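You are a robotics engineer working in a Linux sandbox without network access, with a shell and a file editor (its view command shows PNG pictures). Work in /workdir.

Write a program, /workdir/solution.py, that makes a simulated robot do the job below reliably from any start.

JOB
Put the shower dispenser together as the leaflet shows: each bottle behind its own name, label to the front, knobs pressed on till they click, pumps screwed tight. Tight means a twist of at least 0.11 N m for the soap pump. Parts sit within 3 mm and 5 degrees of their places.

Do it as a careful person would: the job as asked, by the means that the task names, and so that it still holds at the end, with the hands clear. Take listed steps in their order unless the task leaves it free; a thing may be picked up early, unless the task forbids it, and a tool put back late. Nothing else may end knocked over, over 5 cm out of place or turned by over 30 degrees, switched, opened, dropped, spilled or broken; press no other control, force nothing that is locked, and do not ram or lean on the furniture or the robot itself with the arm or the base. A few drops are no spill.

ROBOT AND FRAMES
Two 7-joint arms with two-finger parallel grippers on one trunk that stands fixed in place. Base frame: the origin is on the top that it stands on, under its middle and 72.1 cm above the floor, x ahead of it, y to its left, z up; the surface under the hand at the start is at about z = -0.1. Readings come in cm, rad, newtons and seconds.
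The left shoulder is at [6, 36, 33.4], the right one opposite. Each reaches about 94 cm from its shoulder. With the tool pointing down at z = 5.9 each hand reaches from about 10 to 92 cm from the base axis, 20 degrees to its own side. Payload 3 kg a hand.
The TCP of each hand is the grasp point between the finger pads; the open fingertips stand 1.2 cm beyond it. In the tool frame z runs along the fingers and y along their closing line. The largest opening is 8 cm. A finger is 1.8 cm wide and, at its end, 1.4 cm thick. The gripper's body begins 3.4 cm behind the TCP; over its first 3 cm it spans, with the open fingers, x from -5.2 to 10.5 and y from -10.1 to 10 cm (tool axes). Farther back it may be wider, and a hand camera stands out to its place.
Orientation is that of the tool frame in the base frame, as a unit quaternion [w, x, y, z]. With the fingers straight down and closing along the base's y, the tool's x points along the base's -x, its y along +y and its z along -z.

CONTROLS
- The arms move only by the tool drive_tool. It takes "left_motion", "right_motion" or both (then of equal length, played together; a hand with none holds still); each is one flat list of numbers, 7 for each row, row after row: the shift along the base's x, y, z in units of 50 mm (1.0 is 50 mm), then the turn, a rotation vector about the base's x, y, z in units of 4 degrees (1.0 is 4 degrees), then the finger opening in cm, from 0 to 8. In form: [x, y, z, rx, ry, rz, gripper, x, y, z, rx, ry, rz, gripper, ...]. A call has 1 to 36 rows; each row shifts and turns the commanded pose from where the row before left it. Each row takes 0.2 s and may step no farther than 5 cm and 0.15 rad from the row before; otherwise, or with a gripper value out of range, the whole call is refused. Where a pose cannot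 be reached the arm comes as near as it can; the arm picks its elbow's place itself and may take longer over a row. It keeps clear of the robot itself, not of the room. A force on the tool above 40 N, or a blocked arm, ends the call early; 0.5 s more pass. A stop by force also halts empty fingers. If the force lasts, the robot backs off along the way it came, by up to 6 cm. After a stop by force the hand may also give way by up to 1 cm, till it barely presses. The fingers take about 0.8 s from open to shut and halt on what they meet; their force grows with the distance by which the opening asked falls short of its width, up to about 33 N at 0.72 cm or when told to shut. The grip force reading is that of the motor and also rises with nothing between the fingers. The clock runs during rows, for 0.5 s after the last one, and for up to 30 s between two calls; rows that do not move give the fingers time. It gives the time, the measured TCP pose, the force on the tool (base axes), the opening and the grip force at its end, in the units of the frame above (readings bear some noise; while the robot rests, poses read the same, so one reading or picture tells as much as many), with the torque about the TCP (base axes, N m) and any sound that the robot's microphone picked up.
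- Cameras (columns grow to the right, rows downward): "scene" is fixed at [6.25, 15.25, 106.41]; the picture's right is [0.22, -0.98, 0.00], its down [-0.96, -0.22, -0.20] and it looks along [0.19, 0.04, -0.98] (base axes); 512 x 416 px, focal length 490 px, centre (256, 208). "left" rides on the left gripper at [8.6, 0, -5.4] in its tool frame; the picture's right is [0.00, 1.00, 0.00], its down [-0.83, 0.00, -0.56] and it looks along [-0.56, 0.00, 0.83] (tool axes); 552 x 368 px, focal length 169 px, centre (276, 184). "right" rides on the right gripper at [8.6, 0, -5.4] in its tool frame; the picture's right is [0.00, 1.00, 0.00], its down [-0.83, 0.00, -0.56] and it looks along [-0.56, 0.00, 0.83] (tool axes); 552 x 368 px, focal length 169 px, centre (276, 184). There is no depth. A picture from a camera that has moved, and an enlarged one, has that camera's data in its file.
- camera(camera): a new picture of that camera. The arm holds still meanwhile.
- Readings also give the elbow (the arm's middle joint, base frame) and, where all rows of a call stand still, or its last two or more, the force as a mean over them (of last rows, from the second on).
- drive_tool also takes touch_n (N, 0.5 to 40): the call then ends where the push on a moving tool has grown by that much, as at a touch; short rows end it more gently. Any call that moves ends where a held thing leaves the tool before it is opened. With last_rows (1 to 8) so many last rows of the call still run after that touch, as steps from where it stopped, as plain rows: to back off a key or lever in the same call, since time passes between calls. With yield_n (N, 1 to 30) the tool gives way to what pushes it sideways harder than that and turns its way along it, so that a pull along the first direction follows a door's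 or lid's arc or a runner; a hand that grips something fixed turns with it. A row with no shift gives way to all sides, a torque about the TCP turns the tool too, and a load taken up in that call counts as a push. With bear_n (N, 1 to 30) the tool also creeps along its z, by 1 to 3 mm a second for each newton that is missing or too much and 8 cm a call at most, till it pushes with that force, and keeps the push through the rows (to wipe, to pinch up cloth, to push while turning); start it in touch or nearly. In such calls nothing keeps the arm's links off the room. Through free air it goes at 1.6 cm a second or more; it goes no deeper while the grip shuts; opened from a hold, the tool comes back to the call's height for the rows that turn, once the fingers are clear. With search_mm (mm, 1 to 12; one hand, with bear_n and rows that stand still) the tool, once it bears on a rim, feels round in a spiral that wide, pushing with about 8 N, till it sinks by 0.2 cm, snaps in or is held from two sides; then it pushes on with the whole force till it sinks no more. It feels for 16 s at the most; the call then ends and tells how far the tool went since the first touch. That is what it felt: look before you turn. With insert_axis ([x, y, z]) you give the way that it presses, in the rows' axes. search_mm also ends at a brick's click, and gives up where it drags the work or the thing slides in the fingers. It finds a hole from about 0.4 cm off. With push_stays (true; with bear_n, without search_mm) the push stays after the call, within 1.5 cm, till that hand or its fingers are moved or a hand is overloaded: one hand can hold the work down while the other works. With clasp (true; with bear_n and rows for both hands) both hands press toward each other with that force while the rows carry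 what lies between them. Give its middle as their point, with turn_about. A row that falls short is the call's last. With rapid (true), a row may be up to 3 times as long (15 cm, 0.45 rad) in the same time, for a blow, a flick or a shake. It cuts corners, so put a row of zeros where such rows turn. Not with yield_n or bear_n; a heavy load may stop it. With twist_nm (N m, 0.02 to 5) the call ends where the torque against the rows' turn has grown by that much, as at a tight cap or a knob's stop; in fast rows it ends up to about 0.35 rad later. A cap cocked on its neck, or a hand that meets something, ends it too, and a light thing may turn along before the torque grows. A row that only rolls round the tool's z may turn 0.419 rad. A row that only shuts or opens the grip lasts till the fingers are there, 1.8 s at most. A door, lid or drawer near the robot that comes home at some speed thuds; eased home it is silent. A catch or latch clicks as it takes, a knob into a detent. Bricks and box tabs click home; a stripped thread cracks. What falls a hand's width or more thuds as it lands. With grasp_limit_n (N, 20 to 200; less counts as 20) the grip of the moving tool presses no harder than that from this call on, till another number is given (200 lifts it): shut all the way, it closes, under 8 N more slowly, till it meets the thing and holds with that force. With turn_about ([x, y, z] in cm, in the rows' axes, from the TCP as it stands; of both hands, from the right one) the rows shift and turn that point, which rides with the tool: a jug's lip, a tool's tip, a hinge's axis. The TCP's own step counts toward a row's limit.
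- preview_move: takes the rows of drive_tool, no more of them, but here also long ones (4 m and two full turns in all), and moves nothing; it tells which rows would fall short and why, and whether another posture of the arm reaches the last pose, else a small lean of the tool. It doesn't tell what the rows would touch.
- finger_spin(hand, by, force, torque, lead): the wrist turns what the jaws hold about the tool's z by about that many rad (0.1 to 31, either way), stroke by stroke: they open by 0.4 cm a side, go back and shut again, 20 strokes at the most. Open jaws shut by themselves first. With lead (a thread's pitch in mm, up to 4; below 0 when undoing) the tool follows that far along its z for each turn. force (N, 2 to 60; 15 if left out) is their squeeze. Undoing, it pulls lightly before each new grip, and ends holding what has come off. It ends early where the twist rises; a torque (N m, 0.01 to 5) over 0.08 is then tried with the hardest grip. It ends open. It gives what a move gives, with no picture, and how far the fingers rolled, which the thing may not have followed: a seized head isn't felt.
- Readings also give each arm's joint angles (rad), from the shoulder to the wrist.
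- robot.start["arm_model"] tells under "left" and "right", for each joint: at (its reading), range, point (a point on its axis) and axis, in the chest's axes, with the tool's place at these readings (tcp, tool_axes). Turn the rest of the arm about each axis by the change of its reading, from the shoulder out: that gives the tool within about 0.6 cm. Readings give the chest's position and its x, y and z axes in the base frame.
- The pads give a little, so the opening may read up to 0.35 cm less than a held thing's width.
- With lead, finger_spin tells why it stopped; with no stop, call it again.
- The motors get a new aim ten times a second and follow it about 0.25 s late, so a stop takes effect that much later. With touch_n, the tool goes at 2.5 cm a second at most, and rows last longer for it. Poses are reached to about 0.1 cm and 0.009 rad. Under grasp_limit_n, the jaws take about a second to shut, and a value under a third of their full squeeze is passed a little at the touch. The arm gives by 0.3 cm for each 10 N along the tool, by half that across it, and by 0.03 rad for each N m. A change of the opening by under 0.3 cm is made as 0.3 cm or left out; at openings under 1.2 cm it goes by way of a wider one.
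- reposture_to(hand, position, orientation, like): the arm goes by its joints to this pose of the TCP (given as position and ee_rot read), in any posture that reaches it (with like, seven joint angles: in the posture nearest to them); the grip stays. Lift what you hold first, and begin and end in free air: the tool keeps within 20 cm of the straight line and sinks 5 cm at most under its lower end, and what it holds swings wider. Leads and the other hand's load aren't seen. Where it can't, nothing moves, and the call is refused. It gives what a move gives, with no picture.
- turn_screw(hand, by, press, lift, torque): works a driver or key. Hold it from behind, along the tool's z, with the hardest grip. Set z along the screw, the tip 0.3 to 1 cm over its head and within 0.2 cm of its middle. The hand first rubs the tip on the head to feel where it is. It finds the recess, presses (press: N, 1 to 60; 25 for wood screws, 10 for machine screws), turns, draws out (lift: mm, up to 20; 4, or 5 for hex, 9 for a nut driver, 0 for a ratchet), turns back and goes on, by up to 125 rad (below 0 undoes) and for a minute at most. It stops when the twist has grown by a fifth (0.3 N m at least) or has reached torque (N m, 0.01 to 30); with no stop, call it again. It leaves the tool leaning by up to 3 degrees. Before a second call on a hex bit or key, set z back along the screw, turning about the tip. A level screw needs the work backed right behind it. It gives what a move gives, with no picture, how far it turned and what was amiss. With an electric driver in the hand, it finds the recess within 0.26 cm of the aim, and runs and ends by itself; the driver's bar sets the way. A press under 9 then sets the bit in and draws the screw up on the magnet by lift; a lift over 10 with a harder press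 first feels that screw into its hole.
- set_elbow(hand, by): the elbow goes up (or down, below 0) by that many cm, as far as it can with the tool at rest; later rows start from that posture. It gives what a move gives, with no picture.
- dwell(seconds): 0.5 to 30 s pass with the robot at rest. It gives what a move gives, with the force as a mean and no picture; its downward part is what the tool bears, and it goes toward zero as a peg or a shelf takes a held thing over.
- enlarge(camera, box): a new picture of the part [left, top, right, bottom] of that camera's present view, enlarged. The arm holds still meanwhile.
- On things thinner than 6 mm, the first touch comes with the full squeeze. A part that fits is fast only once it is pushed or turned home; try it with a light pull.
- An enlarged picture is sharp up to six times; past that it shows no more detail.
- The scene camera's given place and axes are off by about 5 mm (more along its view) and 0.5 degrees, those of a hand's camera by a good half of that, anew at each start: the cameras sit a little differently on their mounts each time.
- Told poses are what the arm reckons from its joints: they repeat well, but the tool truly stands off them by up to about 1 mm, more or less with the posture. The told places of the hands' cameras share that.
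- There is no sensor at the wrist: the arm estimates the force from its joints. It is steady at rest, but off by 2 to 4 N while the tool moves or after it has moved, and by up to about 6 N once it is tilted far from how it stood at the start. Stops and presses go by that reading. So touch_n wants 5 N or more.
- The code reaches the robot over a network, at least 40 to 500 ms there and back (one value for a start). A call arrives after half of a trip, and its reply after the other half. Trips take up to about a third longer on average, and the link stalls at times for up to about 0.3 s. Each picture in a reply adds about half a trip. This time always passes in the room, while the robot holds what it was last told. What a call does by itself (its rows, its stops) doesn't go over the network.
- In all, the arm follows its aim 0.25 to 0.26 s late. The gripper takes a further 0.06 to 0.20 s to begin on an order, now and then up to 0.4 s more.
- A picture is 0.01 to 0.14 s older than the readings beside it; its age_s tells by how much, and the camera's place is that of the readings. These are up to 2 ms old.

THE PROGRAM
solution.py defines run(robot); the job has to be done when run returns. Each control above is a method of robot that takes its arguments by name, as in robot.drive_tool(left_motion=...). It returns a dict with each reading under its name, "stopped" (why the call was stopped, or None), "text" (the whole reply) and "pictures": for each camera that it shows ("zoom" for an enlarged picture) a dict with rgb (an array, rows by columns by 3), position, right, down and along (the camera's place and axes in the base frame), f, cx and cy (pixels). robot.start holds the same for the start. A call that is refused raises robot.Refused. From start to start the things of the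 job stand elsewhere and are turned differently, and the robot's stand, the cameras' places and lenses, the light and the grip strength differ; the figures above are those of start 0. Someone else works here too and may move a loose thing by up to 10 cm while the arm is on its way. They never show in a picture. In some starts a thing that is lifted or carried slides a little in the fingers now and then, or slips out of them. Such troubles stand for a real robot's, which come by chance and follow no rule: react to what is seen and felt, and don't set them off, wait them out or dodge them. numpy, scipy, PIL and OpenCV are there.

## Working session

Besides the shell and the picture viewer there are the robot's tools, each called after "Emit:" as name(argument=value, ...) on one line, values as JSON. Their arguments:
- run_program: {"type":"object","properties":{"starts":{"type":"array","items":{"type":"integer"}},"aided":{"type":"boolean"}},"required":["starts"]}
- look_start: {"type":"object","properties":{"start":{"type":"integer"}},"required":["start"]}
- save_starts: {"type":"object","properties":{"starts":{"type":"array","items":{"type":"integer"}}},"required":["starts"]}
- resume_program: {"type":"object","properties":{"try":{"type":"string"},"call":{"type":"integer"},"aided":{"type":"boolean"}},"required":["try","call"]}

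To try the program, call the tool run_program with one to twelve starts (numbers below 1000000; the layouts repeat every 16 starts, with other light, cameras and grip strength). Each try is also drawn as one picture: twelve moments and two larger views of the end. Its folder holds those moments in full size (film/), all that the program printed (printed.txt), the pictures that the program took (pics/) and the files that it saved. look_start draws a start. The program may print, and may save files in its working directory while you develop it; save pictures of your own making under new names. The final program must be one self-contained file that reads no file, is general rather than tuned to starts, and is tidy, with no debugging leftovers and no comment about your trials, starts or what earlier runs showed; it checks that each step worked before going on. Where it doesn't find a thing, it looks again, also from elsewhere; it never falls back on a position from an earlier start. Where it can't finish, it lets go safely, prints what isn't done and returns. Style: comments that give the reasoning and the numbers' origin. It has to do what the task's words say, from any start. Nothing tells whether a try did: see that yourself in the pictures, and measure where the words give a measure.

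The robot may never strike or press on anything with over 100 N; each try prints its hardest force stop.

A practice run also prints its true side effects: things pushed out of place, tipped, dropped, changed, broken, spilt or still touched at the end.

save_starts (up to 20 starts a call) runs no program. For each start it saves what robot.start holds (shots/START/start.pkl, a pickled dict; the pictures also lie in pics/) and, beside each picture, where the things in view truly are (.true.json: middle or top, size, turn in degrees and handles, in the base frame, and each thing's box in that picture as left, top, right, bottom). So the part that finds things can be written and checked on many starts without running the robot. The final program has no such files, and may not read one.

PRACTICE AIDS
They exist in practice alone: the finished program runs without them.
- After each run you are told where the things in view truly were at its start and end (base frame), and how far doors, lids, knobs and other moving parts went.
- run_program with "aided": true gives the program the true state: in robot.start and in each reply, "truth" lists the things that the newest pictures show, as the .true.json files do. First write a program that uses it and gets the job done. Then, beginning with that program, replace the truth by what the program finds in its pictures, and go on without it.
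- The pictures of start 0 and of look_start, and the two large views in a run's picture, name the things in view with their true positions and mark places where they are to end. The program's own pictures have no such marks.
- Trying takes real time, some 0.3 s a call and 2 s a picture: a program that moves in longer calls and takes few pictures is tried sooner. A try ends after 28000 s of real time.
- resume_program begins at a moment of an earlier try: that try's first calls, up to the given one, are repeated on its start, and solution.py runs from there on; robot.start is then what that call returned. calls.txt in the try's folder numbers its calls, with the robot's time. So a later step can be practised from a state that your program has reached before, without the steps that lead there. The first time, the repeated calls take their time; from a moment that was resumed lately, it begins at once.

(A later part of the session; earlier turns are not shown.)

View /tmp/m.png

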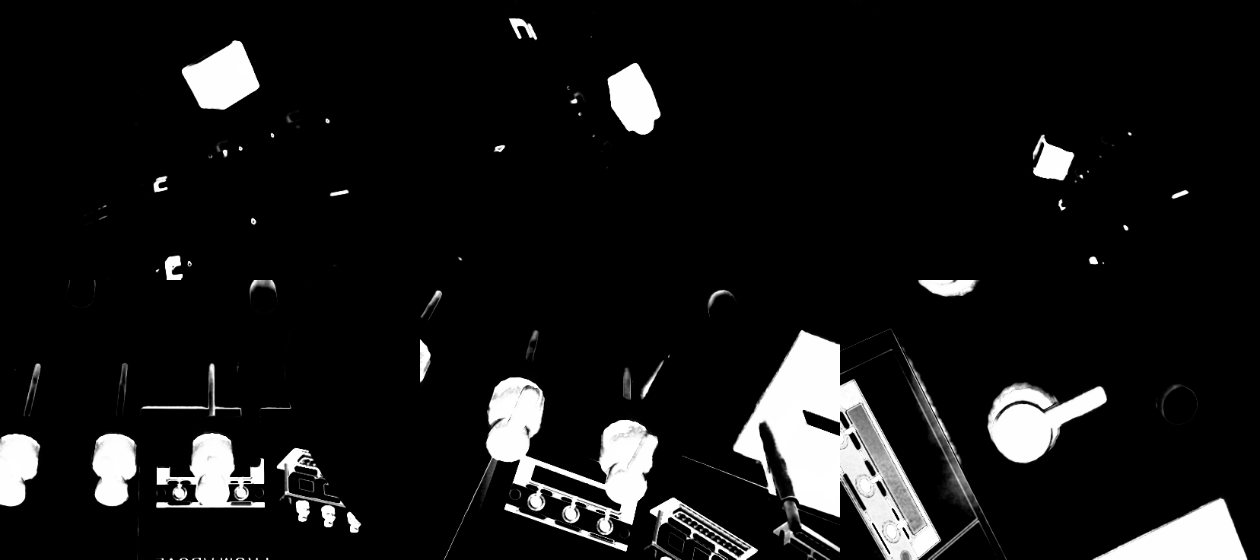

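```bash
cd /workdir; wc -l src/*.py; ls dev; ls runs | tail -20
```

```text
   167 src/10_basics.py
    72 src/20_parts.py
   160 src/30_edges.py
    96 src/40_arm.py
   119 src/45_room.py
   251 src/50_find.py
   234 src/55_kit.py
   415 src/60_body.py
   112 src/62_route.py
   213 src/70_eyes.py
   393 src/75_survey.py
   321 src/78_handle.py
   219 src/79_fit.py
   161 src/80_job.py
  2933 total
armov.py
armov2.py
ba.py
base.py
build.sh
chk.sh
cmp.py
col.py
dims.py
ed.py
exb.py
fake.py
final_v1.py
hook.py
kck.py
kfall.py
kin.py
knobs.py
kslide.py
lib.py
maps.py
meas.py
mont.py
par.sh
plan.py
r0.py
r1.py
r2.py
r3.py
r4.py
r5.py
r6.py
r7.py
room.py
slips.sh
t.py
t1.py
t10.py
t11.py
t12.py
t13.py
t14.py
t15.py
t16.py
t17.py
t2.py
t3.py
t4.py
t5.py
t6.py
t8.py
t9.py
tab.py
tr.sh
why.py
044_start1016
044_start1022
045_start200
045_start201
045_start202
045_start203
045_start204
045_start205
045_start206
045_start207
046_start206
047_start208
047_start209
047_start210
047_start211
047_start212
047_start213
047_start217
047_start218
048_start3
```

```bash
cd /workdir; cat src/10_basics.py src/20_parts.py src/30_edges.py
```

```text
"""Put the shower dispenser together: drip dish, three bottles, locking bar, two knobs, three pumps.

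The hand cameras are first calibrated on their own fingers and on the caddy. Each part is then found by its colour,
measured by fitting its shape to the picture's edges, gripped, measured again in the fingers, let down into its seat
until it touches, and looked at once more. A step that fails raises Trouble; the job then looks for whatever has been
moved or has fallen, and tries again.

Lengths are in cm, angles in rad and forces in N. The file reads from the tools up: poses and shapes, pictures, arm
kinematics, finding, moving, handling, fitting, and last the job itself.
"""

import contextlib
import copy
import itertools

import cv2
import numpy as np
from scipy import ndimage
from scipy.sparse.csgraph import dijkstra
from scipy.spatial import ConvexHull
from scipy.spatial.transform import Rotation

# ---------------------------------------------------------------------------
# Poses: 4 x 4 matrices, in cm
# ---------------------------------------------------------------------------

HANDS = ("left", "right")
UP = np.array([0.0, 0.0, 1.0])
rad = np.radians


def turn(vector):
    return cv2.Rodrigues(np.asarray(vector, float))[0]


def turn_vector(matrix):
    return Rotation.from_matrix(matrix).as_rotvec()


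def frame(place=(0, 0, 0), axes=np.eye(3)):
    pose = np.eye(4)
    pose[:3, :3], pose[:3, 3] = axes, place
    return pose


def shift(x=0.0, y=0.0, z=0.0):
    return frame((x, y, z))


def spin(x=0.0, y=0.0, z=0.0):
    return frame(axes=turn((x, y, z)))


def nudge(six):
    return frame(six[:3], turn(six[3:]))


def inverse(pose):
    return frame(-pose[:3, :3].T @ pose[:3, 3], pose[:3, :3].T)


def apply(pose, points):
    return np.asarray(points, float) @ pose[:3, :3].T + pose[:3, 3]


def unit(vector):
    return vector / np.maximum(np.linalg.norm(vector, axis=-1, keepdims=True), 1e-9)


def wrap(angle, period=2 * np.pi):
    return (angle + period / 2) % period - period / 2


def heading(pose):
    return np.arctan2(pose[1, 0], pose[0, 0])


def tilt(pose):
    return np.arccos(np.clip(pose[2, 2], -1, 1))


def apart(one, other):
    return np.linalg.norm(one[:3, 3] - other[:3, 3])


def angle_between(one, other):
    return np.linalg.norm(turn_vector(one[:3, :3] @ other[:3, :3].T))


# ---------------------------------------------------------------------------
# Shapes: unions of convex solids, each given by its corners
# ---------------------------------------------------------------------------

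def box(x0, x1, y0, y1, z0, z1):
    return np.array(list(itertools.product((x0, x1), (y0, y1), (z0, z1))), float)


def lathe(profile, x=0.0, y=0.0, sides=28):
    """A round solid, from (radius, height) pairs."""
    angles = np.arange(sides) * 2 * np.pi / sides
    return np.array([(x + r * np.cos(a), y + r * np.sin(a), z) for r, z in profile for a in angles])


def rounded(half_x, half_y, radius, profile):
    """A block with round corners, from (inset, height) pairs."""
    points = []
    for quarter, (sx, sy) in enumerate(((1, 1), (-1, 1), (-1, -1), (1, -1))):
        for a in (quarter + np.linspace(0, 1, 4)) * np.pi / 2:
            points += [(sx * (half_x - radius) + (radius - inset) * np.cos(a),
                        sy * (half_y - radius) + (radius - inset) * np.sin(a), z) for inset, z in profile]
    return np.array(points)


class Shape:
    """Knows which of its edges show from a given place, and what it hides."""

    def __init__(self, solids, spacing=0.4):
        self.solids = solids
        self.corners = np.vstack(solids)
        self.middle = (self.corners.min(0) + self.corners.max(0)) / 2
        self.radius = np.linalg.norm(self.corners - self.middle, axis=1).max()
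        pivot = (solids[0].min(0) + solids[0].max(0)) / 2
        self.turned_over = frame(pivot) @ spin(x=np.pi) @ frame(-pivot)     # this leaves its main solid in place
        self.planes, ends, shares, faces, weights = [], [], [], [], []
        first = 0
        for solid in solids:
            hull = ConvexHull(solid)
            self.planes.append(np.unique(hull.equations.round(5), axis=0).astype(np.float32))
            for i, (triangle, beside) in enumerate(zip(hull.simplices, hull.neighbors)):
                for k, j in enumerate(beside):
                    normals = hull.equations[[i, j], :3]
                    if j < i or normals[0] @ normals[1] > 0.99999:
                        continue
                    a, b = np.delete(triangle, k)
                    length = np.linalg.norm(solid[a] - solid[b])
                    count = max(1, round(length / spacing))
                    ends += [(first + a, first + b)] * count
                    shares += list((np.arange(count) + 0.5) / count)
                    faces += [normals] * count
                    weights += [length / count / spacing] * count
            first += len(solid)
        self.ends, self.shares = np.array(ends), np.array(shares)[:, None]
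        a, b = self.corners[self.ends.T]
        self.points, self.tangents = a + (b - a) * self.shares, unit(b - a)
        self.faces, self.weights = np.array(faces), np.array(weights)
        self.sharp = np.sum(self.faces[:, 0] * self.faces[:, 1], 1) < 0.5

    def hides(self, eye, points, skin=0.012):
        """Which sight lines from the eye to the points pass through the shape, deeper than skin."""
        hidden = np.zeros(len(points), bool)
        rays = (points - eye).astype(np.float32)
        for planes in self.planes:
            outside = (planes[:, :3] @ eye + planes[:, 3] + skin).astype(np.float32)
            rate = rays @ planes[:, :3].T + np.float32(1e-9)
            crossing = -outside / rate
            enter = np.where(rate < 0, crossing, 0).max(1, initial=0)
            leave = np.where(rate > 0, crossing, 1).min(1, initial=1)
            hidden |= enter < leave
        return hidden

    def edges_from(self, eye):
        """Indices of the edge points on an outline or on a sharp crease."""
        facing = np.einsum("nkj,nj->nk", self.faces, eye - self.points) > 0
        shown = np.flatnonzero((facing[:, 0] != facing[:, 1]) | (facing.all(1) & self.sharp))
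        return shown[~self.hides(eye, self.points[shown])]


# ---------------------------------------------------------------------------
# The parts. Sizes (cm) are measured from calibrated close-up pictures.
# A part's origin is under its middle, x runs along it and -y is its front.
# ---------------------------------------------------------------------------

FLOOR = 0.8                 # of the caddy's pockets
ROW_Y = 2.25                # the line of pockets and posts
PITCH = 6.8                 # from pocket to pocket
POST_X = 10.8
SHOULDER = 9.8              # of the seated bottles: the bar lies on it
BAR_THICK = 0.8
BAR_REST = 0.9              # height of the wooden rest that the bar comes on
BOTTLE_HIGH = 11.9
KNOB_HIGH = 2.0
FINGERTIP = 1.2             # beyond the grasp point
DISH_Y = -2.85
RIB_PITCH = 1.58            # of the ribs in the dish
RACK_HIGH = 9.4             # the pumps' collars stand on the rack's top
PUMP_TOP = 4.5              # above the collar's lower rim, which is the pump's origin
TUBE = 8.8                  # below it
THREAD_TOP = 11.5           # height of the collar's rim in the caddy where the thread takes it
LEAD = 0.3                  # of the thread, per turn
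THREAD = 4 * np.pi          # it is two turns long, so the nozzle ends as it was set on

CADDY = Shape([
    box(-12, 12, -5.55, 5.55, 0, 0.55),
    box(-9.8, 9.8, -0.77, -0.43, 0.3, 4.1),
    box(-9.8, 9.8, 4.95, 5.25, 0.3, 4.75),
    box(-9.7, 9.7, -5.15, -4.95, 0.3, 1.0),
    *[solid for s in (1, -1) for solid in (
        box(s * 2.7, s * 4.1, -0.5, 5.0, 0.3, 3.45),
        box(s * 9.5, s * 9.79, -0.5, 5.0, 0.3, 3.45),
        box(s * 9.5, s * 9.69, -5.0, -0.6, 0.3, 1.0),
        lathe([(0.6, 0.3), (0.6, 9.7)], s * POST_X, ROW_Y, 20),
        lathe([(0.4, 9), (0.4, 11.65), (0.26, 11.95)], s * POST_X, ROW_Y, 20))]], 0.5)
# Openings are drawn as thin lids, which gives their rims as edges.
DISH = Shape([rounded(9.4, 2.0, 0.5, [(0.2, 0), (0, 0.4), (0, 1.4), (0.1, 1.5)]),
              rounded(9.08, 1.68, 0.2, [(0, 1.45), (0, 1.501)])])
BOTTLE = Shape([rounded(2.6, 2.6, 0.5, [(0.49, 0), (0.25, 0.07), (0.07, 0.25), (0, 0.5),
                                        (0, 8.5), (0.07, 8.75), (0.25, 8.93), (0.49, 9)]),
                lathe([(1.2, 8.5), (1.2, 11.8), (1.1, BOTTLE_HIGH)]),
                lathe([(0.89, 11.85), (0.89, BOTTLE_HIGH + 0.001)])], 0.25)
BAR = Shape([box(-12, 12, -2, 2, 0, BAR_THICK),
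             *[lathe([(r, 0.75), (r, BAR_THICK + 0.001)], x)
               for x, r in ((-POST_X, 0.46), (-PITCH, 1.29), (0, 1.29), (PITCH, 1.29), (POST_X, 0.46))]])
KNOB = Shape([lathe([(0.95, 0), (0.95, 1.55), (0.8, 1.83), (0.4, KNOB_HIGH)]),
              lathe([(0.42, -0.001), (0.42, 0.05)])], 0.12)
PUMP = Shape([lathe([(1.6, 0), (1.6, 1.8), (1.42, 2.1)]),
              lathe([(0.44, 1), (0.44, 3.6)]),
              lathe([(1.15, 3.3), (1.15, 4.4), (1.06, PUMP_TOP)]),
              box(-0.39, 0.39, -3.58, -0.5, 3.75, 4.3),
              lathe([(0.25, -TUBE), (0.25, 1)], sides=12),
              lathe([(0.48, -1.8), (0.48, 1)], sides=12)], 0.2)
NOZZLE = Shape(PUMP.solids[3:4], 0.2)
RACK_HOLES = [(x, 0, RACK_HIGH) for x in (-7, 0, 7)]
RACK = Shape([box(-10.5, 10.5, -2.1, 2.1, 8.5, RACK_HIGH),
              box(-10.49, -9.5, -2.09, 2.09, 0, 9), box(9.5, 10.49, -2.09, 2.09, 0, 9),
              *[lathe([(0.58, z - 0.05), (0.58, z + 0.001)], x) for x, _, z in RACK_HOLES]], 0.4)
LEAFLET_LEAN = shift(0, -9.65, 0.15) @ spin(x=rad(-30))
LEAFLET = Shape([apply(LEAFLET_LEAN, box(-21, 21, 0, 0.2, 0, 30.4))], 1.5)
LEAFLET_BERTH = Shape([box(-23, 23, -0.8, 2, 0, 32)], 30)      # it is only seen from afar, so it gets more room

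# One finger, from its pad's face (y = 0) outward, in tool axes: dark pad, metal tip, shank.
FINGER = Shape([np.array([(s * x, y, z) for s in (1, -1) for x, y, z in corners]) for corners in (
    ((0.88, 0, -0.54), (1.09, 0.83, -0.71), (0.88, 0, 0.8), (0.7, 0, 1.11), (0.4, 0, 1.21),
     (1.09, 0.83, 0.74), (0.85, 0.83, 1.0)),
    ((1.08, 0.8, -0.7), (1.08, 1.29, -0.7), (1.08, 0.8, 0.74), (1.08, 1.29, 0.64), (0.85, 1.25, 0.95)),
    ((1.07, 0.69, -0.72), (1.07, 1.43, -0.72), (1.07, 1.85, -2.6), (1.07, 2.6, -2.6),
     (1.07, 1.85, -3.7), (1.07, 2.6, -3.7)))], 0.08)
PALM = Shape([box(-2.2, 2.2, -30, 30, -9, -3.55)], 9)


# ---------------------------------------------------------------------------
# Pictures, and fitting shapes to their edges
# ---------------------------------------------------------------------------

# The hand camera's given place in the tool frame (columns: right, down, along).
MOUNT = frame((8.62, 0.02, -5.355), Rotation.from_matrix(
    [[-0.0016, -0.8268, -0.5625], [1.0, -0.0016, -0.0005], [-0.0005, -0.5625, 0.8268]]).as_matrix())


class View:
    """A picture with its camera. mount_error is that camera's live calibration (6 numbers)."""

    def __init__(self, picture, camera, mount_error, opening=None):
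        self.rgb = np.ascontiguousarray(picture["rgb"][..., :3], np.uint8)
        self.f = picture["f"]
        self.centre = np.array([picture["cx"], picture["cy"]]) - 0.5      # as array indices
        self.size = np.array(self.rgb.shape[1::-1])
        axes = np.array([picture["right"], picture["down"], picture["along"]], float).T
        self.told = frame(picture["position"], Rotation.from_matrix(axes).as_matrix())
        self.camera, self.mount_error, self.opening = camera, mount_error, opening
        self.tool = self.told @ inverse(MOUNT)
        self._smooth = {}

    @property
    def pose(self):
        return self.told @ nudge(self.mount_error)

    def pixels(self, in_camera):
        return in_camera[..., :2] / np.maximum(in_camera[..., 2:], 0.1) * self.f + self.centre

    def project(self, points):
        return self.pixels(apply(inverse(self.pose), points))

    def contains(self, pixels, margin=2):
        return np.all((pixels >= margin) & (pixels <= self.size - 1 - margin), -1)

    def rays(self, pixels):
        flat = (np.asarray(pixels, float) - self.centre) / self.f
        return np.concatenate([flat, np.ones_like(flat[..., :1])], -1) @ self.pose[:3, :3].T

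    def on_level(self, pixels, z):
        """Where the sight lines of these pixels meet a level plane."""
        rays, eye = self.rays(pixels), self.pose[:3, 3]
        return eye + rays * (z - eye[2]) / np.minimum(rays[..., 2:], -1e-3)

    def smooth(self, blur):
        """Log colours, so that an edge is as strong in shade as in light."""
        if blur not in self._smooth:
            self._smooth[blur] = cv2.GaussianBlur(np.log(self.rgb + np.float32(40)), (0, 0), blur)
        return self._smooth[blur]

    def fingers(self):
        half = shift(y=self.opening / 2)
        return [(FINGER, self.tool @ half), (FINGER, self.tool @ spin(z=np.pi) @ half)]

    def shows(self, points, screens=(), own_hand=True):
        """Which points are in the picture and behind none of the (shape, pose) screens."""
        shown = self.contains(self.project(points)) & (apply(inverse(self.pose), points)[:, 2] > 1)
        if self.opening is not None:
            screens = [*screens, (PALM, self.tool), *(self.fingers() if own_hand else [])]
        for shape, pose in screens:
            back = inverse(pose)
            shown[shown] = ~shape.hides(apply(back, self.pose[:3, 3]), apply(back, points[shown]), -0.06)
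        return shown


def sample(image, pixels):
    grid = np.asarray(pixels, np.float32)
    flat = grid.reshape(-1, grid.shape[-2], 2)
    values = cv2.remap(image, flat, None, cv2.INTER_LINEAR, borderMode=cv2.BORDER_REPLICATE)
    return values.reshape(grid.shape[:-1] + image.shape[2:])


class Sighting:
    """One shape in one picture. locate(x) gives its pose in the camera for the unknowns x."""

    STEPS = 9           # samples to each side of an expected edge
    FAINT = 0.035       # log colour change per sample at which an edge counts half

    def __init__(self, view, shape, locate, screens=(), weight=1.0):
        self.view, self.shape, self.locate, self.screens, self.weight = view, shape, locate, screens, weight

    def search(self, x, reach):
        """Collect the strongest colour edges within reach (cm) across each expected edge."""
        view, shape, pose = self.view, self.shape, self.locate(x)
        shown = shape.edges_from(inverse(pose)[:3, 3])
        shown = shown[view.shows(apply(view.pose @ pose, shape.points[shown]), self.screens, shape is not FINGER)]
        self.shown, self.points = shown, shape.points[shown]
        if not len(shown):
            return
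        seen = apply(pose, self.points)
        self.start = view.pixels(seen)
        run = view.pixels(apply(pose, self.points + 0.01 * shape.tangents[shown])) - self.start
        self.px_per_cm = view.f / np.median(seen[:, 2])
        # An edge seen end on tells little.
        self.worth = shape.weights[shown] * np.minimum(1, np.linalg.norm(run, axis=1) / (0.01 * self.px_per_cm))
        along = unit(run)
        self.across = along[:, ::-1] * (1, -1)
        self.step = float(np.clip(np.round(reach * self.px_per_cm / self.STEPS), 1, 12))
        offsets = np.arange(-self.STEPS - 2, self.STEPS + 3) * self.step
        line = self.start[:, None] + offsets[:, None] * self.across[:, None]
        image = view.smooth(0.3 + 0.5 * self.step)
        colours = np.mean([sample(image, line + k * self.step * along[:, None]) for k in (-2, -0.7, 0.7, 2)], 0)
        change = np.linalg.norm(colours[:, 2:] - colours[:, :-2], axis=2) / 2
        change *= view.contains(line[:, 1:-1], 1)
        before, here, after = change[:, :-2], change[:, 1:-1], change[:, 2:]
        peaks = np.where((here > before) & (here >= after), here, 0)
        places = offsets[2:-2] + self.step * (before - after) / np.minimum(2 * (before + after - 2 * here), -1e-9)
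        best = np.argsort(-peaks, 1)[:, :4]
        peaks = np.take_along_axis(peaks, best, 1)
        self.found = np.where(peaks > 0, np.take_along_axis(places, best, 1), 0)
        # Faint edges count less, and so do those beside a much stronger one.
        self.strength = peaks ** 2 / (peaks ** 2 + self.FAINT ** 2) * peaks / (peaks[:, :1] + 1e-9)

    def moved(self, x):
        return np.sum((self.view.pixels(apply(self.locate(x), self.points)) - self.start) * self.across, 1)

    def pull(self, now, width):
        """For each point: how far off its likely edge is (px), and how sure that match is."""
        gaps = self.found - now[:, None]
        match = self.strength * np.exp(-0.5 * (gaps / width) ** 2)
        total = match.sum(1)
        return (match * gaps).sum(1) / (total + 1e-9), total / (total + 0.15)

    def support(self, x):
        """The share of the expected edges that the picture really has."""
        self.search(x, 0)
        if len(self.points) < 8:
            return 0.0
        sure = self.pull(self.moved(x), max(1.0, 0.025 * self.px_per_cm))[1]
        return float(np.average(sure, weights=self.worth))


def fit(sightings, spread, reaches=(0.8, 0.3, 0.0), x=None):
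    """Unknowns (prior: 0 +- spread) that lay the shapes on the edges, searched coarse to fine."""
    spread = np.asarray(spread, float)
    x = np.zeros(len(spread)) if x is None else x.copy()
    free = np.flatnonzero(spread > 0)
    for reach in reaches:
        linear = []
        for s in sightings:
            s.search(x, reach)
            if len(s.points):
                slopes = [s.moved(x + 1e-4 * (np.arange(len(x)) == k)) / 1e-4 for k in free]
                linear.append((s, np.array(slopes).T))
        change = np.zeros(len(free))
        for width in (5, 4, 3, 2.5, 2, 1.5, 1.5) if reach else (3, 2, 1.5, 1.2, 1.2):
            normal = np.diag(spread[free] ** -2.0)
            slope = -normal @ (x[free] + change)
            for s, jacobian in linear:
                gap, sure = s.pull(jacobian @ change, width * s.step)
                # Neighbouring points err together, so each is trusted to two samples only.
                weight = s.weight * s.worth * sure / (2.0 * s.step) ** 2
                normal = normal + jacobian.T @ (jacobian * weight[:, None])
                slope = slope + jacobian.T @ (weight * gap)
            change += np.linalg.solve(normal, slope)
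        x[free] += change
    return x
```

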